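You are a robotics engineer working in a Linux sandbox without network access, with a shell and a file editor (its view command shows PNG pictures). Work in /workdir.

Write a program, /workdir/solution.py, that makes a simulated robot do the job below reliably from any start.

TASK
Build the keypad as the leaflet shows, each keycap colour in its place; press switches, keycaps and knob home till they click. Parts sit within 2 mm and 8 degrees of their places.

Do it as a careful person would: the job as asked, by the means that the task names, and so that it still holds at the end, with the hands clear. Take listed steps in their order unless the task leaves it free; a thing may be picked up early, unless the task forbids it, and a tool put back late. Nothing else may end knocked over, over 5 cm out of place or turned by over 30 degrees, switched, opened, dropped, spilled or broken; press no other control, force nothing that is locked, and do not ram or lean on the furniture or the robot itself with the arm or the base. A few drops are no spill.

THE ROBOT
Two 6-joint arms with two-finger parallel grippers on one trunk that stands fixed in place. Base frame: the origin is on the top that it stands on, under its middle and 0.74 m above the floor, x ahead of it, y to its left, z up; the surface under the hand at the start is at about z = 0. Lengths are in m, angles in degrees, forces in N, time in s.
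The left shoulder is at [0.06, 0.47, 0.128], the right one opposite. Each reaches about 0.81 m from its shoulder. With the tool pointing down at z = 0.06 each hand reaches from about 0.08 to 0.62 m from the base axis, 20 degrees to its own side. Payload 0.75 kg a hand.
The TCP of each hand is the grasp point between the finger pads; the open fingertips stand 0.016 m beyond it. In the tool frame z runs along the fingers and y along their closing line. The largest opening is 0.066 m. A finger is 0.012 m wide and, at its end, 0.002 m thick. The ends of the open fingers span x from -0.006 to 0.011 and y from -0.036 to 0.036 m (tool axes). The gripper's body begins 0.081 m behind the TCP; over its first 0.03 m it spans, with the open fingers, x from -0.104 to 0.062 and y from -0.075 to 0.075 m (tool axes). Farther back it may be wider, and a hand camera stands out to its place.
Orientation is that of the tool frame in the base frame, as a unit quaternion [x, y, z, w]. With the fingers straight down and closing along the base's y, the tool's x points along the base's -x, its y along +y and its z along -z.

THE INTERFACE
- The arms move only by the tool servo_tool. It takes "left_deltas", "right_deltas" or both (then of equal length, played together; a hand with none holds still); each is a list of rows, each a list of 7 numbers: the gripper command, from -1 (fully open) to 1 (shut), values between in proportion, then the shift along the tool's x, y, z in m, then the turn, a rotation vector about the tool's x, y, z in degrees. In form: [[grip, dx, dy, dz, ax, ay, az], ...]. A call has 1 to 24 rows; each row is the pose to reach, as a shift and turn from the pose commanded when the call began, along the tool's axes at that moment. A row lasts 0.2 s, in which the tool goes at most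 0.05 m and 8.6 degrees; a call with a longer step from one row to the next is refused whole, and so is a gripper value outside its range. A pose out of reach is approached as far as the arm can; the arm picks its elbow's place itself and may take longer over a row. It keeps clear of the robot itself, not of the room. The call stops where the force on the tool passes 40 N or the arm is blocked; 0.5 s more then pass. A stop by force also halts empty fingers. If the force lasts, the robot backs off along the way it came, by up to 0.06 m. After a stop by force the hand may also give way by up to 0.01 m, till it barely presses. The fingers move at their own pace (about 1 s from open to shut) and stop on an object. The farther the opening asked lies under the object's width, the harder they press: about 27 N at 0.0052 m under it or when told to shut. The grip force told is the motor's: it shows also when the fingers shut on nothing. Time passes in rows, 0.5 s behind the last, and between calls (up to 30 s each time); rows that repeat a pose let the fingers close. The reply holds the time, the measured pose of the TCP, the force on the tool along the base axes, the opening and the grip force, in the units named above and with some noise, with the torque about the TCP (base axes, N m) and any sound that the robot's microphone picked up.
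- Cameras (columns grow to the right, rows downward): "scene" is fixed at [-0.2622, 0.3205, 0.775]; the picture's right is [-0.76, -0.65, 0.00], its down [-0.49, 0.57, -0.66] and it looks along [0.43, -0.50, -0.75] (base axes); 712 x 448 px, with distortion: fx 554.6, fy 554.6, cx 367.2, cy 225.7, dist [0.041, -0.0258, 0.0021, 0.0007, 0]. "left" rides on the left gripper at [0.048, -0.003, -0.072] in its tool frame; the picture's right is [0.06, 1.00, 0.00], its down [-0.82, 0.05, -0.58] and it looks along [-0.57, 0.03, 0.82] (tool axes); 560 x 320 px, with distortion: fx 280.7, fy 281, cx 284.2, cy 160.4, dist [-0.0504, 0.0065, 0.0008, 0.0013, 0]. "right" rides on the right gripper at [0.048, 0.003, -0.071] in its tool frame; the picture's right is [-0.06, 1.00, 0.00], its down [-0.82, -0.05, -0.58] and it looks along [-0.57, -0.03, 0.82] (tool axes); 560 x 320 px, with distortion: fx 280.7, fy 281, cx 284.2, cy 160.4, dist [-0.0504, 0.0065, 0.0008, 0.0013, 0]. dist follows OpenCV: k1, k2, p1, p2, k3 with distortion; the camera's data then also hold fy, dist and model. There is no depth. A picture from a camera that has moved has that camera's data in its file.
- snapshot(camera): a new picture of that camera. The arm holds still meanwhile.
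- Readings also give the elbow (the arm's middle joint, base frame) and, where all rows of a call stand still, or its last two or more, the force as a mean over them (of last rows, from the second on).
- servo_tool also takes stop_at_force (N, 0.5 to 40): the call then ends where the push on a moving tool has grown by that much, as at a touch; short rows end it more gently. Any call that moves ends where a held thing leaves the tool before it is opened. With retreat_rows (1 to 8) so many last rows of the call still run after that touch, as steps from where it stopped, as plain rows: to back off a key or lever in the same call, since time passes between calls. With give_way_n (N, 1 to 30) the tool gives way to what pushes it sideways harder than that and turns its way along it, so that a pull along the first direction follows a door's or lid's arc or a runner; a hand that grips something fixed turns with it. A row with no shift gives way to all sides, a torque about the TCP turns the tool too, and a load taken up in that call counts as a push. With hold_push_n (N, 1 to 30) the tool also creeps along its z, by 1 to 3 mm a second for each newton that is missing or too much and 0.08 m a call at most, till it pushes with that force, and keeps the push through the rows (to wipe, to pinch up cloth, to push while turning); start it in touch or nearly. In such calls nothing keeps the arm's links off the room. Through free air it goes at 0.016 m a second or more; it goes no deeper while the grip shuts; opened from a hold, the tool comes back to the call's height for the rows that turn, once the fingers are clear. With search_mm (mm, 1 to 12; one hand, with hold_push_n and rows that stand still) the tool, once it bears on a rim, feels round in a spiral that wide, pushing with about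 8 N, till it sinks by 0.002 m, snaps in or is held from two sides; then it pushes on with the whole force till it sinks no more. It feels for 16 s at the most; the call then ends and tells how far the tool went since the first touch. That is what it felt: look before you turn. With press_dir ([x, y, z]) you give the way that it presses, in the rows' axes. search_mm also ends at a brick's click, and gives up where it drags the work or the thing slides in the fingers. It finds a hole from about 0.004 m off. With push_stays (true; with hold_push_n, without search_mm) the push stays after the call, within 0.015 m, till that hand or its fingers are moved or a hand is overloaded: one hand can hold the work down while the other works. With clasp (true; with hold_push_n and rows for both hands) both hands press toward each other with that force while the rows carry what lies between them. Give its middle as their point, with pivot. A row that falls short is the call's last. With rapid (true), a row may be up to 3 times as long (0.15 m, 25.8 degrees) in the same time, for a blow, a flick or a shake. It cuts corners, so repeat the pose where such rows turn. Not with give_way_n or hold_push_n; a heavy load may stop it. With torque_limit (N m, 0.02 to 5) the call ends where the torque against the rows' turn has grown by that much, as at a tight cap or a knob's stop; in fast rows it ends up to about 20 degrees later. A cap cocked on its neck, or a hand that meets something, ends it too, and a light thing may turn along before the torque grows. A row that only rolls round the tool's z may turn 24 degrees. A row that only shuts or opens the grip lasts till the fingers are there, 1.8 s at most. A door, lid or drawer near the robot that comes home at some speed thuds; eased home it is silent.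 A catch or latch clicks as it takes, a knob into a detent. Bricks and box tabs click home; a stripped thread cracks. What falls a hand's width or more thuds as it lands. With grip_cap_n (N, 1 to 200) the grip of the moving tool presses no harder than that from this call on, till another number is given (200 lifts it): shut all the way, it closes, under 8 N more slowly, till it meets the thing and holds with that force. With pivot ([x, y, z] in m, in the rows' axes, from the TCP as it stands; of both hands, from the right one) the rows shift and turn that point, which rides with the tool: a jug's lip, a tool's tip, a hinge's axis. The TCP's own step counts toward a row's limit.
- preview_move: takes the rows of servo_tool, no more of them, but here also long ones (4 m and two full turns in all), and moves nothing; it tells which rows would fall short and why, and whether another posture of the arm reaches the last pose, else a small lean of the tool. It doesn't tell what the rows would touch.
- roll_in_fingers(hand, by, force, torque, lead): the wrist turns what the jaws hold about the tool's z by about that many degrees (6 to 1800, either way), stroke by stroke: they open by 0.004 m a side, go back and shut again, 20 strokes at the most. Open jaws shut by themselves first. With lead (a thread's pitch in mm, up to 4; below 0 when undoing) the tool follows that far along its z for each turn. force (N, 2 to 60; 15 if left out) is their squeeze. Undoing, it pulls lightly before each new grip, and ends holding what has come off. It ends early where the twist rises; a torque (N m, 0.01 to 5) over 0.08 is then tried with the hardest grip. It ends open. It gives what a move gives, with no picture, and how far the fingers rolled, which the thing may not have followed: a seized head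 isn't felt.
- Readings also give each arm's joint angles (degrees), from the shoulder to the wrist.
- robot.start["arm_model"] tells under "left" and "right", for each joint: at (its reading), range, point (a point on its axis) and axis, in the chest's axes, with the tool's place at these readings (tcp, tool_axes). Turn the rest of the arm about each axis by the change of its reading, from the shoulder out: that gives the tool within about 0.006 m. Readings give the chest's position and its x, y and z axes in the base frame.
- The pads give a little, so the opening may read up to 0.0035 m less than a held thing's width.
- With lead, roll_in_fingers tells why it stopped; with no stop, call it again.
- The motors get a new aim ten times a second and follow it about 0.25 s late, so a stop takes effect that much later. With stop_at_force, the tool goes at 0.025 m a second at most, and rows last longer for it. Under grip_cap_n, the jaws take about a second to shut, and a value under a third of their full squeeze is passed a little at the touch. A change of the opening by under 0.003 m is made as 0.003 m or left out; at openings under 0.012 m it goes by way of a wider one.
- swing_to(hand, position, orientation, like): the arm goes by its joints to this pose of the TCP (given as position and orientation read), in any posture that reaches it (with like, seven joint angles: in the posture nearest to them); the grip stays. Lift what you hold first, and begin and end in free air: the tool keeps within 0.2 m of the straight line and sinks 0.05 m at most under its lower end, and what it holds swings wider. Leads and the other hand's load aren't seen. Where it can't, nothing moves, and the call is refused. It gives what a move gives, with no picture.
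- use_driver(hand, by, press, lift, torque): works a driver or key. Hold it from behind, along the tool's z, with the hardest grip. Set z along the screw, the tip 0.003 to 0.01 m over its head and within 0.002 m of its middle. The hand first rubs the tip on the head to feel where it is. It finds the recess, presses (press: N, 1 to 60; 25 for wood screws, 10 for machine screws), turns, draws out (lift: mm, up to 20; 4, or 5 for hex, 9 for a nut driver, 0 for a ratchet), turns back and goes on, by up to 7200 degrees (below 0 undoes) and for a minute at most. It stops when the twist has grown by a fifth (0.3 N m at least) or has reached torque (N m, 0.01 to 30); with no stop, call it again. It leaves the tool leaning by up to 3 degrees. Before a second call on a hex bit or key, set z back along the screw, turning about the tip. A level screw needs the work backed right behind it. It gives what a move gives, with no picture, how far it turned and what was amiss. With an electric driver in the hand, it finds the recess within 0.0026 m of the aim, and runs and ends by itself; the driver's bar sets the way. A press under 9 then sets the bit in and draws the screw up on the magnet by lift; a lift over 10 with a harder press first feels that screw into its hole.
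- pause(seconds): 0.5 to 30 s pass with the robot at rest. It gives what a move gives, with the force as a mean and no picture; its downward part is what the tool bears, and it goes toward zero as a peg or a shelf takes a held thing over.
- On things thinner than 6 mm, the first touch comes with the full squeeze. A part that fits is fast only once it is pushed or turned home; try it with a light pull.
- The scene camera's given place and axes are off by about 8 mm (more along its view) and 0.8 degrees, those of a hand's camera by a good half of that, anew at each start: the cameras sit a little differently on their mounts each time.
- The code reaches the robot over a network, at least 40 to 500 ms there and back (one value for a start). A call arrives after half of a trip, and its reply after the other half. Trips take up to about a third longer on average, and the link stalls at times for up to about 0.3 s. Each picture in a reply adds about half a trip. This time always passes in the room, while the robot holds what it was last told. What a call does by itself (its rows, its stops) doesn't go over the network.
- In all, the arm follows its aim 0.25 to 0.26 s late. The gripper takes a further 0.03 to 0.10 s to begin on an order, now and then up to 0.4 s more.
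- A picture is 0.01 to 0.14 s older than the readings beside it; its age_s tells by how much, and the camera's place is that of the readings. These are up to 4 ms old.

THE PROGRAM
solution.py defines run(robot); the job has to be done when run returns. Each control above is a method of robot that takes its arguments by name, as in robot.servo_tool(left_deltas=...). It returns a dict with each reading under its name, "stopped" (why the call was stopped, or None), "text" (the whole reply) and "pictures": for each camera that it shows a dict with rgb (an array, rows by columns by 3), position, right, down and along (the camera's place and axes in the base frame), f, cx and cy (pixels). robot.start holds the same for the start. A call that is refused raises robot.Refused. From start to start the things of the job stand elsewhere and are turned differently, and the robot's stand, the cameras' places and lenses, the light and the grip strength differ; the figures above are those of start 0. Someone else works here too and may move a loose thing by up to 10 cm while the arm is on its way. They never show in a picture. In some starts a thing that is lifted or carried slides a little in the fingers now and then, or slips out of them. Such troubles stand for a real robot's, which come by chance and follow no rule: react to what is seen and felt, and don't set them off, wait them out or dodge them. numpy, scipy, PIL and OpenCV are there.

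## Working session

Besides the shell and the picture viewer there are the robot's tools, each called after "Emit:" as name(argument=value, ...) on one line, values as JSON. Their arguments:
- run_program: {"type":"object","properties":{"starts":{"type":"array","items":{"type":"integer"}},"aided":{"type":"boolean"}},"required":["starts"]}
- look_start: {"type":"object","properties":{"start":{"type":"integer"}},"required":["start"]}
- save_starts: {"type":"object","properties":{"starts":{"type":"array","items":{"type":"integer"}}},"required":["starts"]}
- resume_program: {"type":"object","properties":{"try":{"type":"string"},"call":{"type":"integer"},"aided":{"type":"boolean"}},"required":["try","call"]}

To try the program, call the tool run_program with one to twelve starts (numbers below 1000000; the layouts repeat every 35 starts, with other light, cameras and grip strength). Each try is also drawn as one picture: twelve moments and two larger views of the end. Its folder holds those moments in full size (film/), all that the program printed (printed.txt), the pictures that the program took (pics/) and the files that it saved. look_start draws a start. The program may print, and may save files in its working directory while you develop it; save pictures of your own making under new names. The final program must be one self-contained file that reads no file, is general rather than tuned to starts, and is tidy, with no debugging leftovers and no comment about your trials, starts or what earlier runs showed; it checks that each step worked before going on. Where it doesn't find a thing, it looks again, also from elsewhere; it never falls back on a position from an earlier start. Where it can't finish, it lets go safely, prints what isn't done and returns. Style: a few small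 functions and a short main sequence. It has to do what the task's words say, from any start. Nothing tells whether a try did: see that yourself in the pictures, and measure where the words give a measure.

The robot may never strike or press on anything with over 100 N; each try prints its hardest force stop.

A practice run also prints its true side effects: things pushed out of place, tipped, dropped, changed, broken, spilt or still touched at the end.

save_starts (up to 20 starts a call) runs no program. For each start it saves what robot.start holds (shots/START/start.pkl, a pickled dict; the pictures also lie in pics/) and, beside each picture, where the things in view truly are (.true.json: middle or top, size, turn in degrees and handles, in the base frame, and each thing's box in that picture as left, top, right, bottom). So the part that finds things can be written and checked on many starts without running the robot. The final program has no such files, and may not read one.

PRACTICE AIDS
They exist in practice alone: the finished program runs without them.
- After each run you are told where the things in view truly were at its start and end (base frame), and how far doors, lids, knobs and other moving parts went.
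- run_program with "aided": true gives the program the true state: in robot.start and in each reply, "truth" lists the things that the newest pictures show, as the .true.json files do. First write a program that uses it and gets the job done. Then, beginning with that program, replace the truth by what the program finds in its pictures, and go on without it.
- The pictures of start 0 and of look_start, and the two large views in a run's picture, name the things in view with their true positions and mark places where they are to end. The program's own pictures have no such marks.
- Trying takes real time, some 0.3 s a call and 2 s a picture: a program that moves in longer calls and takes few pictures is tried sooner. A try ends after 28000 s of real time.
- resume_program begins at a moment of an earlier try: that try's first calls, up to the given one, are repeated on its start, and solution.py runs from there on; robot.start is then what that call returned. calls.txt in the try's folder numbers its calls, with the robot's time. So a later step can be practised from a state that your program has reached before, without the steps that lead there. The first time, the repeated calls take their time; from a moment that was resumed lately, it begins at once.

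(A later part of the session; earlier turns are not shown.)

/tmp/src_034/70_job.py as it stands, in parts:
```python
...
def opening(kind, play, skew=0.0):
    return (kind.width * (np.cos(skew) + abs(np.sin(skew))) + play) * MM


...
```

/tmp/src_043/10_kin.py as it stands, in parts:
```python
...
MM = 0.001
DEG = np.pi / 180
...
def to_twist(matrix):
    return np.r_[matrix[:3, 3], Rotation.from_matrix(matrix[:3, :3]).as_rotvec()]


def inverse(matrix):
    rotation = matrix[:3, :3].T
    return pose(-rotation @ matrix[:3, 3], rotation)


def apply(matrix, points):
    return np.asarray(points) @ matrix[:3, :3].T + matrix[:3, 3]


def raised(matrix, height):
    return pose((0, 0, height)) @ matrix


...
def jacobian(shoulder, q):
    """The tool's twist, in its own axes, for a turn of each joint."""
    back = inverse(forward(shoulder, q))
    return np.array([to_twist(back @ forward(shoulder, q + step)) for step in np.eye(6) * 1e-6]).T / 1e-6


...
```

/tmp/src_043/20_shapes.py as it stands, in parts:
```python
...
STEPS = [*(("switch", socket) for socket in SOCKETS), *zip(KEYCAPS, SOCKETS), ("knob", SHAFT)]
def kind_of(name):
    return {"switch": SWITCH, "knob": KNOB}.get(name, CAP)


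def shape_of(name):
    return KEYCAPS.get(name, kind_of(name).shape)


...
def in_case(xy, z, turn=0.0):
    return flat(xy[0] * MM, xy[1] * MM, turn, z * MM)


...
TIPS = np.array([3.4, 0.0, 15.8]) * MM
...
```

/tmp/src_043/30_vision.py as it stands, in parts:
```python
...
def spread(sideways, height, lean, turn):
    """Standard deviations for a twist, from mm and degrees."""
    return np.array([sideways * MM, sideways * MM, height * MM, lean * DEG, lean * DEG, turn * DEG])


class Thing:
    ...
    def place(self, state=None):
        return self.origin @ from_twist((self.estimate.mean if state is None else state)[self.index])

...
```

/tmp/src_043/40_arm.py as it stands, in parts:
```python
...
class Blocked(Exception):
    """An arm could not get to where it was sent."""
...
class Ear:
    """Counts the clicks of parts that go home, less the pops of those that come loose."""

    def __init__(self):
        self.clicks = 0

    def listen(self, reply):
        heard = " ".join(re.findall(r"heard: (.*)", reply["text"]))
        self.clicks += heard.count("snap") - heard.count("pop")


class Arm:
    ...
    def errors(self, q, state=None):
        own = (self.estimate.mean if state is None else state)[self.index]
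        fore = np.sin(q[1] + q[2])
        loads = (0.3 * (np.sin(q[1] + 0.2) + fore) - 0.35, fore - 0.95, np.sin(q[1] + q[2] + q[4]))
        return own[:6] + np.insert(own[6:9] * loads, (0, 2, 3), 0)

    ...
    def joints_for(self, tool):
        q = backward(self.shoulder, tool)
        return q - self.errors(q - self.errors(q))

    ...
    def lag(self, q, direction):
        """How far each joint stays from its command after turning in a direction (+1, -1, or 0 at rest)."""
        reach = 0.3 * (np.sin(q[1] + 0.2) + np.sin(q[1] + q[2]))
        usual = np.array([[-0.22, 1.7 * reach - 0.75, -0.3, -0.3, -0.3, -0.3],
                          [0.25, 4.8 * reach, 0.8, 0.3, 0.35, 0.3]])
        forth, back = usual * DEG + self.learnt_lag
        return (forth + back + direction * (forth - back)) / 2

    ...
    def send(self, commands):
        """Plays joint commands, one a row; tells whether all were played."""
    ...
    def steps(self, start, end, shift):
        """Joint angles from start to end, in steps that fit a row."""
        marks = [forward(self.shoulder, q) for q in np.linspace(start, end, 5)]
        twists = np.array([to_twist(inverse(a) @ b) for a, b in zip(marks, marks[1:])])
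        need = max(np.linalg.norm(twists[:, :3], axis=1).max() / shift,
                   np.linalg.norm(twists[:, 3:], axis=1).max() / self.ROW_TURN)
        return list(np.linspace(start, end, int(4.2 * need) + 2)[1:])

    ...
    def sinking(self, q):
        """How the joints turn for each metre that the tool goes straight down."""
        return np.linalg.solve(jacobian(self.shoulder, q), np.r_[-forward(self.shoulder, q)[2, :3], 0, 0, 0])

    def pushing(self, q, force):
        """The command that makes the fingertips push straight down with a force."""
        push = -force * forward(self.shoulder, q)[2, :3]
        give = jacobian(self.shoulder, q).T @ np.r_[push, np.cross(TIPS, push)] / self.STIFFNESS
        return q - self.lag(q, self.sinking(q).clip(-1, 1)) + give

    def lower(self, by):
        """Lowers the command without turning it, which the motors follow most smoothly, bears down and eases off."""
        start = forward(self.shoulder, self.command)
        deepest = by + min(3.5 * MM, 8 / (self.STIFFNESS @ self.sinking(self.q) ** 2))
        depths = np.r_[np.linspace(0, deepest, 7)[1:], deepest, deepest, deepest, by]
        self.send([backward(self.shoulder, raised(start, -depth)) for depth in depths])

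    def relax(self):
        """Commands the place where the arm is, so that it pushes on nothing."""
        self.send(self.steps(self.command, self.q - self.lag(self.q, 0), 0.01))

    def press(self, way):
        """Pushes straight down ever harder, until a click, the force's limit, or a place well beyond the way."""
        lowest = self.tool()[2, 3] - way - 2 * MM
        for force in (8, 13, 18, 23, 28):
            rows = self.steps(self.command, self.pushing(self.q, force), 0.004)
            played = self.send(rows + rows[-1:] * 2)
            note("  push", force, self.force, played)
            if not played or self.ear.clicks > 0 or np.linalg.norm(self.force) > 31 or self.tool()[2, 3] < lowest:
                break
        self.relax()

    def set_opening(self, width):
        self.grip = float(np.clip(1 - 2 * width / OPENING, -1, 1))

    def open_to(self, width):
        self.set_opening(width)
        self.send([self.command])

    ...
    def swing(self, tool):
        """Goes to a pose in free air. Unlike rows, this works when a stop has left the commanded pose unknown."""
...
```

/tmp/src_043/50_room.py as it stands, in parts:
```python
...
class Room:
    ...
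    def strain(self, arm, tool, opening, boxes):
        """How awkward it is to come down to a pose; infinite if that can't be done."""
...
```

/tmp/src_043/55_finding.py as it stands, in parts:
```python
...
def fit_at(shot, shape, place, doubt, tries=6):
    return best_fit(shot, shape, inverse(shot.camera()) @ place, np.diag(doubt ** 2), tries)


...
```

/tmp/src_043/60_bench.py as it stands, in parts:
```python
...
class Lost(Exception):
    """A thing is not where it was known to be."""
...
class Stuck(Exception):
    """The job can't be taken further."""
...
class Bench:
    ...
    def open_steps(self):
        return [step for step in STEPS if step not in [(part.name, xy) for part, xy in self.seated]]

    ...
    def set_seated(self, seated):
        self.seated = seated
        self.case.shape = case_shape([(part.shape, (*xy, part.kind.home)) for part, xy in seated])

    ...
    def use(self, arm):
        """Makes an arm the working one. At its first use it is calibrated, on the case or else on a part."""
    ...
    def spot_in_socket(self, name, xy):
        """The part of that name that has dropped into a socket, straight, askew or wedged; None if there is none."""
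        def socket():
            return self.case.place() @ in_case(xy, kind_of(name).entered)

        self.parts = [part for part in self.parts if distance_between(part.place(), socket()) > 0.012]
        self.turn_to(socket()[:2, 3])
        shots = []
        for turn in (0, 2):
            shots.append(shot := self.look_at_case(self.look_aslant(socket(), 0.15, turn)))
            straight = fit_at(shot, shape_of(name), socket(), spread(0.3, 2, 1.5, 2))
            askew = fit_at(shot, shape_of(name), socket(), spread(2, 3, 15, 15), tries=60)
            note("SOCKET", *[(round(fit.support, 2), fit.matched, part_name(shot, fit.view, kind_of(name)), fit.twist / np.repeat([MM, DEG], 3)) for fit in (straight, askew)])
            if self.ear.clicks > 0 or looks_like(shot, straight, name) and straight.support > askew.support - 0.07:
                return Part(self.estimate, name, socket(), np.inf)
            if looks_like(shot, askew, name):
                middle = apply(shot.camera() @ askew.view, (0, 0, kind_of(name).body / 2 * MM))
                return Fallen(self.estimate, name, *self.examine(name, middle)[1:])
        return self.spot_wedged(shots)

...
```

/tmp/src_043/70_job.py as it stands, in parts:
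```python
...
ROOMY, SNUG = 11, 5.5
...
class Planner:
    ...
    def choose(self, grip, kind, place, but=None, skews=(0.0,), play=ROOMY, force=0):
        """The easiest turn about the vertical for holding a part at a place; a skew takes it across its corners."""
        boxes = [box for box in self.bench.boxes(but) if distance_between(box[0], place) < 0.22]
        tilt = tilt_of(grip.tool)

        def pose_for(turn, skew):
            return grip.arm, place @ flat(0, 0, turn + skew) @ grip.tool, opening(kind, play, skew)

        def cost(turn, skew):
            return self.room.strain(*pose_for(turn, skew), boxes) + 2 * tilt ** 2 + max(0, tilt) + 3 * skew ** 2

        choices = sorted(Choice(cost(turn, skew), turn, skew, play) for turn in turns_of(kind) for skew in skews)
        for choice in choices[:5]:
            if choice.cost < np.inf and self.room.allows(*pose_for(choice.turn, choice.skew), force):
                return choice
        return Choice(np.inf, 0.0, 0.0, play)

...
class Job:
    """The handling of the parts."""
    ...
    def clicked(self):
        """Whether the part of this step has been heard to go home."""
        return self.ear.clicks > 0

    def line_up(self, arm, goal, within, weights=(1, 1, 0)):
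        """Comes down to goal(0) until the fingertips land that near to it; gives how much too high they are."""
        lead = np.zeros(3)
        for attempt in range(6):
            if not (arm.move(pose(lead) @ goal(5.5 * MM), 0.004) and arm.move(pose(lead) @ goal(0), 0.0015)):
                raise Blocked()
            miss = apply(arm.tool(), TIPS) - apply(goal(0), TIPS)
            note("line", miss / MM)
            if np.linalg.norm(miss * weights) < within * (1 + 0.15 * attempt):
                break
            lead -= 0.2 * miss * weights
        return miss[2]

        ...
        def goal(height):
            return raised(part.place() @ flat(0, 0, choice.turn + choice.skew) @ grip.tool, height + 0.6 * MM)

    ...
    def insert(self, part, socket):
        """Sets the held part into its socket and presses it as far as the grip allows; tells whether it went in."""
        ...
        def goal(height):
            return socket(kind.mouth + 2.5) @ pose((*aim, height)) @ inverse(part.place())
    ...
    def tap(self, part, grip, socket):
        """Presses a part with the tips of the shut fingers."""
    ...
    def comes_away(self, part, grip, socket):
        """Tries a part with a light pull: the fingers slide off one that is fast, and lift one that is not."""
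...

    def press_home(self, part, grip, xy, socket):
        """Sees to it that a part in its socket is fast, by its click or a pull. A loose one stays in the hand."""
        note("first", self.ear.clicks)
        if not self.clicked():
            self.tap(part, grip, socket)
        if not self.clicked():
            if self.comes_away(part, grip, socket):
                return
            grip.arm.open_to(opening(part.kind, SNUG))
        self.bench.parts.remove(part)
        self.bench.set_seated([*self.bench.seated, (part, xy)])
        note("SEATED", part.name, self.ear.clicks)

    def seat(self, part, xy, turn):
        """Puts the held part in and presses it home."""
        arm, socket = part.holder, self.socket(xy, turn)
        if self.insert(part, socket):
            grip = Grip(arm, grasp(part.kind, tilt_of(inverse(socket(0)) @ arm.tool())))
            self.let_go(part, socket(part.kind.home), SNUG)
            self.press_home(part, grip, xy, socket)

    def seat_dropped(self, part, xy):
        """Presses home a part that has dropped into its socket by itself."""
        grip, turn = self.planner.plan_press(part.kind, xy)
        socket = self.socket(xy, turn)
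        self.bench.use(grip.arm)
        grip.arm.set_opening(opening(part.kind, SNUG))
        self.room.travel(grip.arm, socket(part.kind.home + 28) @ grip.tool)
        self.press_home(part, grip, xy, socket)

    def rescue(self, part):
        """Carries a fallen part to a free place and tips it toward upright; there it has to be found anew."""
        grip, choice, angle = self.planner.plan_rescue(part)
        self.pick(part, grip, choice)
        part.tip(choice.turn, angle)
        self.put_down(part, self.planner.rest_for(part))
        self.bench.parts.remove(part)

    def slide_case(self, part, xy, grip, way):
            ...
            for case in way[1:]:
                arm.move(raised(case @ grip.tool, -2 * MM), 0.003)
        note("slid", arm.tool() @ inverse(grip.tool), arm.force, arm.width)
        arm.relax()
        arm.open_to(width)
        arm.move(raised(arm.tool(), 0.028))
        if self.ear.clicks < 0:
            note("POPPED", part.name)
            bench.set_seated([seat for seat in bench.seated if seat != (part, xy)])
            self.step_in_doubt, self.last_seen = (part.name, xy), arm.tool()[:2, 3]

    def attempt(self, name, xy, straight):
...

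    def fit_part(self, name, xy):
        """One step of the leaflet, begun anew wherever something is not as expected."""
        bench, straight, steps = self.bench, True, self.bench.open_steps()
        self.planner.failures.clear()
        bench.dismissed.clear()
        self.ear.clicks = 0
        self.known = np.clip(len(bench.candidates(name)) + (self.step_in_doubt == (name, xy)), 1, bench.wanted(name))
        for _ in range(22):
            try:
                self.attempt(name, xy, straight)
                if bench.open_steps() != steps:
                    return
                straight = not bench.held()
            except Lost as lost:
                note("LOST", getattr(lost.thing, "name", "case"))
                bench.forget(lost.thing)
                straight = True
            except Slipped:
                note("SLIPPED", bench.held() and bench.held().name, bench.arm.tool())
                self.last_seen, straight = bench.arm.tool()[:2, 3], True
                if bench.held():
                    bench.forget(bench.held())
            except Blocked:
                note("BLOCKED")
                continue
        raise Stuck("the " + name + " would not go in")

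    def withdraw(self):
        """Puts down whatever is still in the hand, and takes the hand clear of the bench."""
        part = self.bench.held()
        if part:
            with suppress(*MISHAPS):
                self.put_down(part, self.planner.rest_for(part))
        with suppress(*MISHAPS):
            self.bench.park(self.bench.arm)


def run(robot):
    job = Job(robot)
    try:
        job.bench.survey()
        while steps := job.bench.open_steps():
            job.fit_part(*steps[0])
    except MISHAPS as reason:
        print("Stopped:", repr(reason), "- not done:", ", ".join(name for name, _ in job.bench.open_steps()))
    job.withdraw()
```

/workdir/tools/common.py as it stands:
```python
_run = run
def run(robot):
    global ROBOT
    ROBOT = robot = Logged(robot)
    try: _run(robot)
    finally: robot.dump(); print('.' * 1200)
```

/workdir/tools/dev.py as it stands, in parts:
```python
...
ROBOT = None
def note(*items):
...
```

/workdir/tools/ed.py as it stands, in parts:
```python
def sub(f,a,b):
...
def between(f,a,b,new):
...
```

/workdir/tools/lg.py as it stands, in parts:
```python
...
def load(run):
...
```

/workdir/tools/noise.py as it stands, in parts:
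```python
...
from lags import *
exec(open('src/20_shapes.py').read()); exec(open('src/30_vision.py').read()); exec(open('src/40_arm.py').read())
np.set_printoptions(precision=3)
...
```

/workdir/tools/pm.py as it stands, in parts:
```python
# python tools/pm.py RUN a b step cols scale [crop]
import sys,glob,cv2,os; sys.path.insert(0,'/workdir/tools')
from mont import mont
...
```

```bash
cd /workdir && python - <<'E'
import pickle,collections
out,seats=pickle.load(open('/tmp/st.pkl','rb'))
c=collections.Counter(int(s['run'].split('start')[1])%35 for s in seats if s['q'] is not None and not s['rest'] and s['q'][3]<55); print('stretched',c)
c=collections.Counter(int(s['run'].split('start')[1])%35 for s in seats if s['q'] is not None and not s['rest'] and s['tilt']<-20); print('tilted',c)
E
cat > /tmp/e1.py <<'E'
import sys; sys.path.insert(0,'/workdir/tools')
from ed import *
A,J,B='40_arm.py','70_job.py','60_bench.py'
sub(A,'''    """Counts the clicks of parts that go home, less the pops of those that come loose."""

    def __init__(self):
        self.clicks = 0
''','''    """Counts the clicks of parts that go home, less the pops of those that come loose: in this step, and in all."""

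    def __init__(self):
        self.clicks = self.total = 0
''')
sub(A,'''        self.clicks += heard.count("snap") - heard.count("pop")
''','''        gain = heard.count("snap") - heard.count("pop")
        self.clicks, self.total = self.clicks + gain, self.total + gain
''')
between(A,'    def pushing(self, q, force):','    def lower(self, by):','''    def pushing(self, q, force):
        """The command that makes the fingertips push straight down with a force."""
        push = -force * self.tool(q)[2, :3]
        give = jacobian(self.shoulder, q + self.errors(q)).T @ np.r_[push, np.cross(TIPS, push)] / self.STIFFNESS
        return q - self.lag(q, self.sinking(q).clip(-1, 1)) + give

''')
between(A,'    def relax(self):','    def set_opening(','''    def relax(self):
        """Commands the place where the arm is, so that it pushes on nothing. A stop has done that already."""
        if not self.upset:
            self.send(self.steps(self.command, self.q - self.lag(self.q, 0), 0.01))

    def press(self, way):
        """Pushes straight down ever harder, until a click, the force's limit, or a place well beyond the way.

        Each push starts from the first pose, lowered as far as the fingertips have sunk, so the wrist can't creep.
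        """
        start, sunk = self.tool(), 0.0
        for force in (8, 13, 18, 23, 28):
            rows = self.steps(self.command, self.pushing(self.joints_for(raised(start, -sunk)), force), 0.004)
            played = self.send(rows + rows[-1:] * 2)
            sunk = apply(start, TIPS)[2] - apply(self.tool(), TIPS)[2]
            note("  push", force, self.force, played, sunk / MM, np.linalg.norm(to_twist(inverse(start) @ self.tool())[3:]) / DEG)
            if not played or self.ear.clicks > 0 or np.linalg.norm(self.force) > 31 or sunk > way + 2 * MM:
                break
        self.relax()

''')
sub(J,'''        lead = np.zeros(3)
        for attempt in range(6):
''','''        if arm.upset and not arm.swing(goal(0.02)):
            raise Blocked()
        lead = np.zeros(3)
        for attempt in range(6):
''')
sub(J,'''        def cost(turn, skew):
            return self.room.strain(*pose_for(turn, skew), boxes) + 2 * tilt ** 2 + max(0, tilt) + 3 * skew ** 2
''','''        def cost(turn, skew):
            arm, tool, width = pose_for(turn, skew)
            weakness = force * (0.7 * max(0, 55 * DEG - arm.joints_for(tool)[2]) + 0.2 * tilt ** 2)
            return self.room.strain(arm, tool, width, boxes) + weakness + 2 * tilt ** 2 + max(0, tilt) + 3 * skew ** 2
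''')
sub(J,'''        """The easiest turn about the vertical for holding a part at a place; a skew takes it across its corners."""
''','''        """The easiest turn about the vertical for holding a part at a place; a skew takes it across its corners.

        A force is pressed poorly by a stretched arm or a slanted hand.
        """
''')
between(J,'    def press_home(','    def seat(self, part, xy, turn):','''    def press_home(self, part, grip, xy, socket):
        """Sees to it that a part in its socket clicks.

        A silent one is pulled: if loose, it stays in the hand; if fast, it is approached and pressed anew, twice more.
        """
        note("first", self.ear.clicks)
        if not self.clicked():
            self.tap(part, grip, socket)
        if not self.clicked():
            if self.comes_away(part, grip, socket):
                return
            grip.arm.open_to(opening(part.kind, SNUG))
            self.presses_left -= 1
            if self.presses_left > 0:
                raise Lost(part)
        self.bench.parts.remove(part)
        self.bench.set_seated([*self.bench.seated, (part, xy)])
        note("SEATED", part.name, self.ear.clicks)

''')
sub(J,'''        socket = self.socket(xy, turn)
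        self.bench.use(grip.arm)
''','''        socket = self.socket(xy, turn)
        self.planner.failures.append(grip)
        self.bench.use(grip.arm)
''')
sub(J,'def fit_part(self, name, xy):','def fit_part(self, name, xy, presses=3):')
sub(J,'''        self.ear.clicks = 0
        self.known =''','''        self.ear.clicks, self.presses_left = 0, presses
        self.known =''')
sub(J,'''    def withdraw(self):''','''    def make_sure(self):
        """Each part must have clicked. While a click is missing, the keycaps and the knob are gone over in turn."""
        for name, xy in STEPS:
            if name != "switch" and self.ear.total < len(STEPS):
                note("MEND", name)
                self.reopen(name, xy)
                self.fit_part(name, xy, presses=1)
        if self.ear.total < len(STEPS):
            raise Stuck("a part has not clicked home")

    def withdraw(self):''')
sub(J,'''            job.fit_part(*steps[0])
''','''            job.fit_part(*steps[0])
        job.make_sure()
''')
sub(J,'''            bench.set_seated([seat for seat in bench.seated if seat != (part, xy)])
            self.step_in_doubt, self.last_seen = (part.name, xy), arm.tool()[:2, 3]
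''','''            self.reopen(part.name, xy)
''')
sub(J,'''    def rescue(self, part):''','''    def reopen(self, name, xy):
        """A step no longer counts as done; its part is looked for in its socket first."""
        self.bench.set_seated([(part, at) for part, at in self.bench.seated if (part.name, at) != (name, xy)])
        self.step_in_doubt, self.last_seen = (name, xy), (self.case.place() @ in_case(xy, 0))[:2, 3]

    def rescue(self, part):''')
sub(B,'''            straight = fit_at(shot, shape_of(name), socket(), spread(0.3, 2, 1.5, 2))
''','''            straight = max((fit_at(shot, shape_of(name), socket(height), spread(0.3, 2, 1.5, 2))
                            for height in (kind.entered, kind.home)), key=lambda fit: fit.support)
''')
sub(B,'''        def socket():
            return self.case.place() @ in_case(xy, kind_of(name).entered)
''','''        kind = kind_of(name)

        def socket(height=kind.entered):
            return self.case.place() @ in_case(xy, height)
''')
sub(B,'(0, 0, kind_of(name).body / 2 * MM)','(0, 0, kind.body / 2 * MM)')
E
python /tmp/e1.py && grep -n "self.last_seen, self.known" -B3 -A3 src/70_job.py; grep -n "def slide_case" -A34 src/70_job.py | tail -12; tail -14 src/70_job.py; head -8 src/10_kin.py
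```

```text
stretched Counter({6: 47, 0: 8, 21: 4, 4: 3, 17: 2, 20: 1})
tilted Counter({29: 24, 6: 21, 0: 10, 1: 6, 32: 6, 13: 4, 20: 3, 14: 3, 17: 2, 30: 2, 23: 2, 12: 1, 15: 1, 16: 1, 18: 1, 19: 1, 21: 1})
205-    def __init__(self, robot):
206-        self.bench = bench = Bench(robot)
207-        self.room, self.case, self.ear, self.planner = bench.room, bench.case, bench.ear, Planner(bench)
208:        self.last_seen, self.known, self.step_in_doubt, self.slides_left = np.array([0.25, -0.15]), 1, None, 2
209-
210-    def clicked(self):
211-        """Whether the part of this step has been heard to go home."""
439-        arm.relax()
440-        arm.open_to(width)
441-        arm.move(raised(arm.tool(), 0.028))
442-        if self.ear.clicks < 0:
443-            note("POPPED", part.name)
444-            self.reopen(part.name, xy)
445-
446-    def attempt(self, name, xy, straight):
447-        """Finds and takes a part, then seats it or rests it for another grip."""
448-        bench = self.bench
449-        bench.arm.squeeze = GENTLE
450-        bench.search_case()
        with suppress(*MISHAPS):
            self.bench.park(self.bench.arm)


def run(robot):
    job = Job(robot)
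    try:
        job.bench.survey()
        while steps := job.bench.open_steps():
            job.fit_part(*steps[0])
        job.make_sure()
    except MISHAPS as reason:
        print("Stopped:", repr(reason), "- not done:", ", ".join(name for name, _ in job.bench.open_steps()))
    job.withdraw()
"""Builds the keypad of the leaflet: six switches, six keycaps and the knob, each pressed home.

The arms' readings are some degrees off, so everything is measured with the hands' cameras. Edge models
of the case, the parts and the fingers are fitted to the pictures, and one Kalman filter learns from them
both where the things are and how the arms err. A step counts as done when its part is heard to click or
stays put under a light pull. A part that has been moved or has slipped is searched for and taken again.
"""
```

```bash
cd /workdir && cat > /tmp/e2.py <<'E'
import sys; sys.path.insert(0,'/workdir/tools')
from ed import *
J='70_job.py'
sub(J,'''        self.last_seen, self.known, self.step_in_doubt, self.slides_left = np.array([0.25, -0.15]), 1, None, 2
''','''        self.last_seen, self.known, self.step_in_doubt = np.array([0.25, -0.15]), 1, None
        self.slides_left, self.presses_left = 2, 0
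''')
sub(J,'''        print("Stopped:", repr(reason), "- not done:", ", ".join(name for name, _ in job.bench.open_steps()))
''','''        print("Not done:", *(name + "," for name, _ in job.bench.open_steps()), "stopped by", repr(reason))
''')
sub('10_kin.py','''A step counts as done when its part is heard to click or
stays put under a light pull. A part that has been moved or has slipped is searched for and taken again.''','''Each part is pressed until it is heard to click.
A part that has been moved or has slipped is searched for and taken again.''')
E
python /tmp/e2.py && cat > tools/fake.py <<'E'
_make_sure = Job.make_sure
def _fake(self):
    if int(ROBOT.start['right_position'][0] * 1e4) % 3 == 0:
        note("FAKE", self.ear.total); self.ear.total -= 1
    _make_sure(self)
Job.make_sure = _fake
E
tools/build.sh tools/fake.py tools/common.py
```

```text
2209 solution.py
```

Emit:
run_program(starts=[286,321,356,391,210,245,204,196,214,211,207,188])

```text
start 286: the program ran to its end; ended at 1420 s after 925 calls; force stops 1, the hardest at 40 N; side effects: none; picture: runs/048_start286/film.png
truly, at the start (base frame, m): keypad case middle [0.374, 0.036, 0.016], turned 178.0 degrees; key switch middle [0.175, -0.205, 0.008], turned -177.0 degrees; red keycap middle [0.333, -0.422, 0.005], turned 144.0 degrees; key switch middle [0.216, -0.094, 0.008], turned -8.0 degrees; yellow keycap middle [0.33, -0.236, 0.005], turned -22.0 degrees; key switch middle [0.261, -0.127, 0.008], turned 159.0 degrees; green keycap middle [0.291, -0.337, 0.005], turned -22.0 degrees; key switch middle [0.323, -0.046, 0.008], turned -23.0 degrees; blue keycap middle [0.218, -0.487, 0.005], turned 40.0 degrees; key switch middle [0.345, -0.101, 0.008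], turned -102.0 degrees; white keycap middle [0.351, -0.332, 0.005], turned 140.0 degrees; key switch middle [0.188, -0.059, 0.008], turned 42.0 degrees; purple keycap middle [0.094, -0.278, 0.005], turned -178.0 degrees; volume knob middle [0.292, -0.174, 0.008], turned -109.0 degrees; keypad leaflet middle [0.577, -0.251, 0.133], turned -94.0 degrees; red power module middle [0.273, 0.21, 0.008], turned -96.0 degrees
truly, at the end (base frame, m): keypad case middle [0.374, 0.036, 0.016], turned 179.0 degrees; key switch middle [0.37, 0.056, 0.021], turned -1.0 degrees; red keycap middle [0.42, 0.015, 0.03], turned 0.0 degrees; key switch middle [0.42, 0.015, 0.021], turned -1.0 degrees; yellow keycap middle [0.395, 0.015, 0.03], turned 88.0 degrees; key switch middle [0.42, 0.055, 0.021], turned -91.0 degrees; green keycap middle [0.37, 0.016, 0.03], turned 88.0 degrees; key switch middle [0.37, 0.016, 0.021], turned -1.0 degrees; blue keycap middle [0.42, 0.055, 0.03], turned -90.0 degrees; key switch middle [0.395, 0.055, 0.021], turned -91.0 degrees; white keycap middle [0.395, 0.055, 0.03], turned -91.0 degrees; key switch middle [0.395, 0.015, 0.021], turned 89.0 degrees; purple keycap middle [0.37, 0.056, 0.03], turned 179.0 degrees; volume knob middle [0.332, 0.047, 0.029], turned 55.0 degrees; black sleeve middle [0.388, 0.285, 0.01], turned 90.0 degrees; brass thumb nut middle [0.445, 0.28, 0.007], turned -90.0 degrees
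sh 28 [  8.1 -10.8  29.9] True 0.04 0.34
 880 1341.0 tapped 0 [-0.15 -0.68  0.47] rpy [ 0.25 -0.19  0.11]
 884 1344.8 case [379.64  35.47   0.05] rpy [ -0.05   0.01 178.95]
 886 1349.9 line [ 0.41 -0.18 -0.1 ]
 889 1355.3 pulled 17.00 0.00 False
 890 1356.6 SEATED purple keycap 0
 890 1356.6 MEND knob
 896 1366.7 case [379.31  35.4    0.05] rpy [ -0.05   0.01 179.27]
 896 1366.7 SOCKET (np.float64(0.95), np.int64(52), 'knob', array([ 0.06,  0.16, -6.69, -0.31,  0.25, -0.  ])) (np.float64(0.92), np.int64(51), 'knob', array([ 0.2 ,  0.15, -6.94, -0.28,  0.22, -0.  ]))
 898 1372.0 first 0
 899 1372.0 case [379.58  35.33   0.05] rpy [ -0.05   0.01 179.15]
 902 1378.9 line [ 0.4  -0.19  0.86]
 904 1383.3   push 8 [ 4.4 -8.6 16.1] True 0.00 0.00
 905 1384.9   push 13 [  7.3 -12.1  20.9] True 0.01 0.25
 906 1386.4   push 18 [  8.1 -13.4  23.4] True 0.01 0.27
 907 1387.9   push 23 [ 0.9 -2.  22. ] True -0.07 0.39
 908 1389.4   push 28 [  7.  -11.6  29. ] True 0.00 0.41
 909 1391.1 tapped 0 [-0.5   0.7   0.87] rpy [-0.21 -0.41 -0.02]
 913 1394.9 case [379.63  35.24   0.05] rpy [ -0.05   0.01 179.19]
 915 1400.2 line [-0.82  1.33 -2.08]
 917 1403.9 line [0.39 0.39 0.46]
 920 1409.9 pulled 25.90 0.00 False
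 921 1411.3 SEATED knob 0
Not done: stopped by Stuck('a part has not clicked home')
................................................................................................................................................................................................................................................................................................................................................................................................................................................................................................................................................................................................................................................................................................................................................................................................................................................................................................................................................................................................................................................................................................................................................................................................................................................

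start 321: the program ran to its end; ended at 1322 s after 798 calls; force stops 0; side effects: none; picture: runs/048_start321/film.png
truly, at the start (base frame, m): keypad case middle [0.374, 0.036, 0.016], turned 178.0 degrees; key switch middle [0.176, -0.205, 0.008], turned -177.0 degrees; red keycap middle [0.333, -0.422, 0.005], turned 144.0 degrees; key switch middle [0.216, -0.094, 0.008], turned -8.0 degrees; yellow keycap middle [0.33, -0.236, 0.005], turned -22.0 degrees; key switch middle [0.261, -0.127, 0.008], turned 159.0 degrees; green keycap middle [0.291, -0.337, 0.005], turned -22.0 degrees; key switch middle [0.323, -0.046, 0.008], turned -23.0 degrees; blue keycap middle [0.218, -0.487, 0.005], turned 40.0 degrees; key switch middle [0.345, -0.1, 0.008], turned -101.0 degrees; white keycap middle [0.351, -0.331, 0.005], turned 140.0 degrees; key switch middle [0.188, -0.059, 0.008], turned 42.0 degrees; purple keycap middle [0.094, -0.278, 0.005], turned -178.0 degrees; volume knob middle [0.292, -0.174, 0.008], turned -109.0 degrees; red power module middle [0.273, 0.21, 0.008], turned -96.0 degrees; blue timer module middle [0.333, 0.21, 0.006], turned -82.0 degrees
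truly, at the end (base frame, m): keypad case middle [0.372, 0.032, 0.016], turned -179.0 degrees; key switch middle [0.368, 0.052, 0.021], turned 2.0 degrees; red keycap middle [0.419, 0.013, 0.03], turned 2.0 degrees; key switch middle [0.419, 0.013, 0.021], turned 1.0 degrees; yellow keycap middle [0.394, 0.012, 0.03], turned 91.0 degrees; key switch middle [0.418, 0.053, 0.021], turned -179.0 degrees; green keycap middle [0.369, 0.012, 0.03], turned 91.0 degrees; key switch middle [0.369, 0.012, 0.021], turned 1.0 degrees; blue keycap middle [0.418, 0.053, 0.03], turned -88.0 degrees; key switch middle [0.393, 0.052, 0.021], turned -89.0 degrees; white keycap middle [0.393, 0.052, 0.03], turned -89.0 degrees; key switch middle [0.394, 0.012, 0.021], turned 92.0 degrees; purple keycap middle [0.368, 0.052, 0.03], turned -179.0 degrees; volume knob middle [0.33, 0.041, 0.029], turned 59.0 degrees; brass thumb nut middle [0.445, 0.22, 0.007], turned -90.0 degrees; keypad leaflet middle [0.577, -0.25, 0.133], turned -94.0 degrees
3 line [ 0.61 -1.34 -0.94]
 765 1268.8 line [0.   0.2  0.63]
 767 1271.6 hold 0.81 [ 0.33 -0.05  0.48] rpy [ 0.1  -0.14 -0.01] 24.60
 767 1271.6 case [380.71  34.55   0.08] rpy [ -0.09   0.04 177.95]
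 767 1271.6 down [-1.4   0.06 27.93] [-0.2  1.   2.8] 0 True
 770 1275.5 hold 0.85 [ 0.33 -0.06  0.62] rpy [ 0.09 -0.15 -0.  ] 24.60
 770 1275.5 case [380.52  34.24   0.08] rpy [ -0.09   0.04 178.25]
 772 1280.4 line [0.41 0.13 0.23]
 774 1283.2 hold 0.88 [ 0.33 -0.05  0.64] rpy [ 0.11 -0.2  -0.  ] 24.60
 774 1283.2 case [380.39  34.09   0.08] rpy [ -0.09   0.04 178.43]
 774 1283.2 down [-1.27 -0.02 27.84] [ -6.6 -14.   -1.3] 0 True
 777 1287.0 hold 0.91 [ 0.3  -0.05  0.65] rpy [ 0.11 -0.14 -0.  ] 24.60
 777 1287.0 case [379.08  31.08   0.08] rpy [  -0.09    0.04 -178.43]
 779 1292.9 line [ 0.12 -0.19  0.01]
 781 1295.7 hold 0.92 [ 0.29 -0.04  0.65] rpy [ 0.14 -0.14 -0.  ] 24.60
 781 1295.7 case [379.06  31.2    0.08] rpy [  -0.09    0.04 -178.68]
 781 1295.7 down [-1.46  0.07 27.48] [5.1 9.7 4.8] 0 True
 782 1298.5   push 8 [ 6.7 12.  14.9] True 0.75 0.14
 783 1300.3   push 13 [ 2.   1.2 12.5] True 1.69 0.40
 784 1302.1   push 18 [ 2.7  5.1 12.6] True 4.80 0.76
 785 1303.9   push 23 [ 7.  10.9 20.2] True 5.95 0.98
 786 1305.9 pressed 1
 789 1310.2 first 1
 789 1310.2 SEATED knob 1
................................................................................................................................................................................................................................................................................................................................................................................................................................................................................................................................................................................................................................................................................................................................................................................................................................................................................................................................................................................................................................................................................................................................................................................................................................................

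start 356: the program ran to its end; ended at 1534 s after 1019 calls; force stops 0; side effects: none; picture: runs/048_start356/film.png
truly, at the start (base frame, m): keypad case middle [0.374, 0.036, 0.016], turned 178.0 degrees; key switch middle [0.176, -0.205, 0.008], turned -177.0 degrees; red keycap middle [0.333, -0.422, 0.005], turned 144.0 degrees; key switch middle [0.216, -0.094, 0.008], turned -8.0 degrees; yellow keycap middle [0.33, -0.236, 0.005], turned -22.0 degrees; key switch middle [0.261, -0.127, 0.008], turned 159.0 degrees; green keycap middle [0.291, -0.337, 0.005], turned -22.0 degrees; key switch middle [0.323, -0.046, 0.008], turned -23.0 degrees; blue keycap middle [0.218, -0.487, 0.005], turned 40.0 degrees; key switch middle [0.345, -0.1, 0.008], turned -101.0 degrees; white keycap middle [0.351, -0.331, 0.005], turned 140.0 degrees; key switch middle [0.188, -0.059, 0.008], turned 42.0 degrees; purple keycap middle [0.094, -0.278, 0.005], turned -178.0 degrees; volume knob middle [0.292, -0.174, 0.008], turned -109.0 degrees; gold cover plate middle [0.423, 0.46, 0.014], turned -88.0 degrees; cover rest middle [0.423, 0.46, 0.006], turned -90.0 degrees
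truly, at the end (base frame, m): keypad case middle [0.373, 0.035, 0.016], turned 177.0 degrees; key switch middle [0.395, 0.054, 0.021], turned -3.0 degrees; red keycap middle [0.418, 0.013, 0.03], turned -2.0 degrees; key switch middle [0.418, 0.013, 0.021], turned -3.0 degrees; yellow keycap middle [0.393, 0.014, 0.03], turned 88.0 degrees; key switch middle [0.42, 0.053, 0.021], turned -93.0 degrees; green keycap middle [0.368, 0.015, 0.03], turned 178.0 degrees; key switch middle [0.368, 0.015, 0.021], turned -93.0 degrees; blue keycap middle [0.42, 0.053, 0.03], turned -92.0 degrees; key switch middle [0.37, 0.055, 0.021], turned 87.0 degrees; white keycap middle [0.395, 0.054, 0.03], turned -91.0 degrees; key switch middle [0.393, 0.014, 0.021], turned 87.0 degrees; purple keycap middle [0.37, 0.055, 0.03], turned 176.0 degrees; volume knob middle [0.331, 0.047, 0.029], turned 56.0 degrees; clock base middle [0.303, 0.46, 0.024], turned -90.0 degrees; gold cover plate middle [0.423, 0.46, 0.014], turned -88.0 degrees
972 1450.6 case [379.4   34.22  -0.01] rpy [ -0.03  -0.01 177.49]
 974 1455.6 line [-0.15  0.27 -1.51]
 976 1459.1 line [ 2.21 -0.81  0.8 ]
 978 1462.7 line [-2.77  0.93 -1.61]
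 980 1466.3 line [-0.8   1.44 -0.25]
 983 1471.3 pulled 17.00 0.00 False
 984 1472.6 SEATED purple keycap 0
 984 1472.6 MEND knob
 990 1482.4 case [378.97  34.35  -0.  ] rpy [ -0.03  -0.01 177.57]
 990 1482.4 SOCKET (np.float64(0.88), np.int64(51), 'knob', array([-0.08, -0.11, -6.11, -0.03, -0.04,  0.  ])) (np.float64(0.84), np.int64(45), 'knob', array([-0.33, -0.11, -4.9 , -0.9 , -4.16, -0.46]))
 992 1487.6 first 0
 993 1487.6 case [379.24  34.06  -0.  ] rpy [ -0.03  -0.01 177.5 ]
 996 1494.5 line [ 0.52 -0.61 -0.14]
 998 1498.9   push 8 [-0.9  3.6  9.5] True 0.09 0.02
 999 1500.3   push 13 [  8.  -12.4  18.9] True 0.15 0.03
1000 1501.8   push 18 [ 2.7 -4.1 19. ] True 0.11 0.25
1001 1503.3   push 23 [ 5.5 -8.1 22.7] True 0.11 0.24
1002 1504.8   push 28 [ 2.2 -4.  23.3] True 0.09 0.39
1003 1506.5 tapped 0 [-0.73  0.48  0.98] rpy [-0.34 -0.59  0.06]
1007 1510.1 case [379.15  34.14  -0.  ] rpy [ -0.03  -0.01 177.51]
1009 1515.5 line [-0.52  1.03 -2.38]
1011 1519.1 line [-0.12  0.77  0.25]
1014 1524.5 pulled 25.90 0.00 False
1015 1525.8 SEATED knob 0
Not done: stopped by Stuck('a part has not clicked home')
................................................................................................................................................................................................................................................................................................................................................................................................................................................................................................................................................................................................................................................................................................................................................................................................................................................................................................................................................................................................................................................................................................................................................................................................................................................

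start 391: the program ran to its end; ended at 888 s after 626 calls; force stops 0; side effects: none; picture: runs/048_start391/film.png
truly, at the start (base frame, m): keypad case middle [0.374, 0.036, 0.016], turned 178.0 degrees; key switch middle [0.175, -0.205, 0.008], turned -177.0 degrees; red keycap middle [0.333, -0.422, 0.005], turned 144.0 degrees; key switch middle [0.216, -0.094, 0.008], turned -8.0 degrees; yellow keycap middle [0.33, -0.236, 0.005], turned -22.0 degrees; key switch middle [0.261, -0.127, 0.008], turned 159.0 degrees; green keycap middle [0.291, -0.337, 0.005], turned -22.0 degrees; key switch middle [0.323, -0.046, 0.008], turned -23.0 degrees; blue keycap middle [0.218, -0.487, 0.005], turned 40.0 degrees; key switch middle [0.345, -0.101, 0.008], turned -102.0 degrees; white keycap middle [0.351, -0.332, 0.005], turned 140.0 degrees; key switch middle [0.188, -0.059, 0.008], turned 42.0 degrees; purple keycap middle [0.094, -0.278, 0.005], turned -178.0 degrees; volume knob middle [0.292, -0.174, 0.008], turned -109.0 degrees; blue timer module middle [0.333, 0.21, 0.006], turned -82.0 degrees; keypad leaflet middle [0.577, -0.251, 0.133], turned -94.0 degrees
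truly, at the end (base frame, m): keypad case middle [0.372, 0.034, 0.016], turned 180.0 degrees; key switch middle [0.368, 0.054, 0.021], turned 0.0 degrees; red keycap middle [0.418, 0.014, 0.03], turned 0.0 degrees; key switch middle [0.418, 0.014, 0.021], turned 0.0 degrees; yellow keycap middle [0.393, 0.014, 0.03], turned 89.0 degrees; key switch middle [0.393, 0.054, 0.021], turned 180.0 degrees; green keycap middle [0.368, 0.014, 0.03], turned 90.0 degrees; key switch middle [0.418, 0.054, 0.021], turned 0.0 degrees; blue keycap middle [0.418, 0.054, 0.03], turned -90.0 degrees; key switch middle [0.368, 0.014, 0.021], turned 90.0 degrees; white keycap middle [0.393, 0.054, 0.03], turned -90.0 degrees; key switch middle [0.393, 0.014, 0.021], turned 90.0 degrees; purple keycap middle [0.368, 0.054, 0.03], turned 179.0 degrees; volume knob middle [0.33, 0.044, 0.029], turned 56.0 degrees; brass thumb nut middle [0.445, 0.22, 0.007], turned -90.0 degrees; keypad leaflet middle [0.577, -0.251, 0.133], turned -94.0 degrees
 824.6   push 18 [-6.4  4.9 17.1] True 1.58 0.94
 581  826.0 pressed 1
 584  829.4 first 1
 584  829.4 SEATED purple keycap 1
 584  829.4 PLAN knob right -15.00 1.46 None 0.00
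 590  840.4 confirm 0.64 [-4.45  0.61 -0.28] knob
 592  842.2 confirm 0.82 [ 0.14  0.4  -0.16] knob
 594  846.2 line [-0.05 -0.41 -0.18]
 596  849.0 grasp [ 0.34 -0.99 -0.38] rpy [ 0.17 -0.02  0.26] 25.20
 598  850.3 hold 0.80 [ 0.45 -0.1  -0.36] rpy [-0.01  0.33  0.  ] 25.20
 602  857.4 hold 0.82 [ 0.49 -0.07 -0.27] rpy [0.   0.08 0.  ] 25.20
 602  857.4 case [379.37  34.29   0.13] rpy [ -0.06   0.02 178.63]
 604  859.4 hold 0.79 [ 0.52 -0.05 -0.3 ] rpy [ 0.03  0.03 -0.  ] 24.60
 604  859.4 case [379.23  34.24   0.12] rpy [ -0.06   0.02 178.64]
 606  862.6 line [-0.58 -0.13 -0.05]
 608  865.1 hold 0.85 [ 0.52 -0.04 -0.25] rpy [0.06 0.04 0.  ] 24.60
 608  865.1 case [379.3   34.3    0.12] rpy [ -0.06   0.02 178.59]
 608  865.1 down [-0.07  0.1  26.74] [-4.2 -9.4 -0.6] 0 True
 609  867.4   push 8 [ 6.8 12.4  8.7] True 3.58 0.47
 610  869.0   push 13 [ 8.7 14.9 15.3] True 3.81 0.63
 611  870.6   push 18 [ 9.1 14.5 17. ] True 3.89 0.75
 612  872.2   push 23 [ 5.2  6.4 17.3] True 4.99 1.34
 613  873.8   push 28 [ 6.1  7.1 18.9] True 6.44 1.70
 614  875.6 pressed 1
 617  878.9 first 1
 617  878.9 SEATED knob 1
................................................................................................................................................................................................................................................................................................................................................................................................................................................................................................................................................................................................................................................................................................................................................................................................................................................................................................................................................................................................................................................................................................................................................................................................................................................

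start 210: the program ran to its end; ended at 1476 s after 974 calls; force stops 0; side effects: none; picture: runs/048_start210/film.png
truly, at the start (base frame, m): keypad case middle [0.204, 0.176, 0.016], turned -168.0 degrees; key switch middle [0.192, -0.215, 0.008], turned -46.0 degrees; red keycap middle [0.264, -0.404, 0.005], turned 129.0 degrees; key switch middle [0.106, -0.096, 0.008], turned -104.0 degrees; yellow keycap middle [0.029, -0.323, 0.005], turned -45.0 degrees; key switch middle [0.236, 0.025, 0.008], turned 14.0 degrees; key switch middle [0.263, -0.258, 0.008], turned 113.0 degrees; blue keycap middle [0.187, -0.147, 0.005], turned -125.0 degrees; key switch middle [0.193, -0.094, 0.008], turned -43.0 degrees; white keycap middle [0.336, -0.213, 0.005], turned 56.0 degrees; key switch middle [0.252, -0.072, 0.008], turned -30.0 degrees; purple keycap middle [0.232, -0.114, 0.005], turned 154.0 degrees; volume knob middle [0.221, -0.353, 0.008], turned 14.0 degrees; keypad leaflet middle [0.504, -0.097, 0.133], turned -87.0 degrees; brass thumb nut middle [0.345, 0.27, 0.007], turned -90.0 degrees; black sleeve middle [0.288, 0.28, 0.01], turned 90.0 degrees
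truly, at the end (base frame, m): keypad case middle [0.203, 0.179, 0.016], turned -166.0 degrees; key switch middle [0.243, 0.209, 0.021], turned -166.0 degrees; red keycap middle [0.253, 0.171, 0.03], turned 14.0 degrees; key switch middle [0.195, 0.197, 0.021], turned 104.0 degrees; yellow keycap middle [0.229, 0.165, 0.03], turned 104.0 degrees; key switch middle [0.253, 0.171, 0.021], turned 14.0 degrees; green keycap middle [0.204, 0.159, 0.03], turned -167.0 degrees; key switch middle [0.219, 0.203, 0.021], turned 14.0 degrees; blue keycap middle [0.243, 0.209, 0.03], turned 104.0 degrees; key switch middle [0.204, 0.159, 0.021], turned 14.0 degrees; white keycap middle [0.219, 0.203, 0.03], turned 13.0 degrees; key switch middle [0.229, 0.165, 0.021], turned -76.0 degrees; purple keycap middle [0.195, 0.197, 0.03], turned 103.0 degrees; volume knob middle [0.16, 0.179, 0.029], turned -108.0 degrees; black sleeve middle [0.288, 0.28, 0.01], turned 90.0 degrees; controller chip middle [0.173, 0.335, 0.004], turned -85.0 degrees
rue 0.21 0.27
 929 1406.0   push 23 [ 2.7 -9.3 30.1] True 0.22 0.34
 930 1407.3 tapped 0 [-0.51 -0.33  0.93] rpy [0.2  0.02 0.37]
 934 1411.6 case [206.98 176.17  -0.06] rpy [  -0.02    0.05 -166.72]
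 936 1416.5 line [-0.79  0.14  0.15]
 940 1421.8 pulled 16.60 0.00 False
 941 1422.8 SEATED purple keycap 0
 941 1422.8 MEND knob
 947 1432.0 case [206.62 175.91  -0.06] rpy [  -0.02    0.06 -166.46]
 947 1432.0 SOCKET (np.float64(0.83), np.int64(51), 'knob', array([-0.11,  0.13,  0.23, -0.11,  0.37, -0.01])) (np.float64(0.71), np.int64(41), 'knob', array([-0.43,  0.11, -4.58,  0.45, -4.36, -0.81]))
 949 1436.9 first 0
 950 1436.9 case [207.04 175.99  -0.06] rpy [  -0.02    0.06 -166.52]
 953 1443.5 line [ 0.81  0.14 -0.2 ]
 955 1447.6   push 8 [ 0.4 -6.5 18.3] True -0.04 0.06
 956 1448.8   push 13 [ 1.6 -8.  20.4] True -0.08 0.11
 957 1450.1   push 18 [  3.5 -10.4  25.2] True -0.06 0.29
 958 1451.3   push 23 [ 3.1 -7.4 25.3] True -0.06 0.29
 959 1452.5   push 28 [ 2.2 -4.1 28.1] True -0.06 0.29
 960 1453.8 tapped 0 [-0.02  0.34  0.91] rpy [-0.05 -0.27  0.05]
 964 1458.3 case [207.1  176.06  -0.06] rpy [  -0.02    0.06 -166.53]
 966 1463.1 line [-0.39  0.16  0.03]
 969 1467.9 pulled 25.90 1.90 False
 970 1469.2 SEATED knob 0
Not done: stopped by Stuck('a part has not clicked home')
................................................................................................................................................................................................................................................................................................................................................................................................................................................................................................................................................................................................................................................................................................................................................................................................................................................................................................................................................................................................................................................................................................................................................................................................................................................

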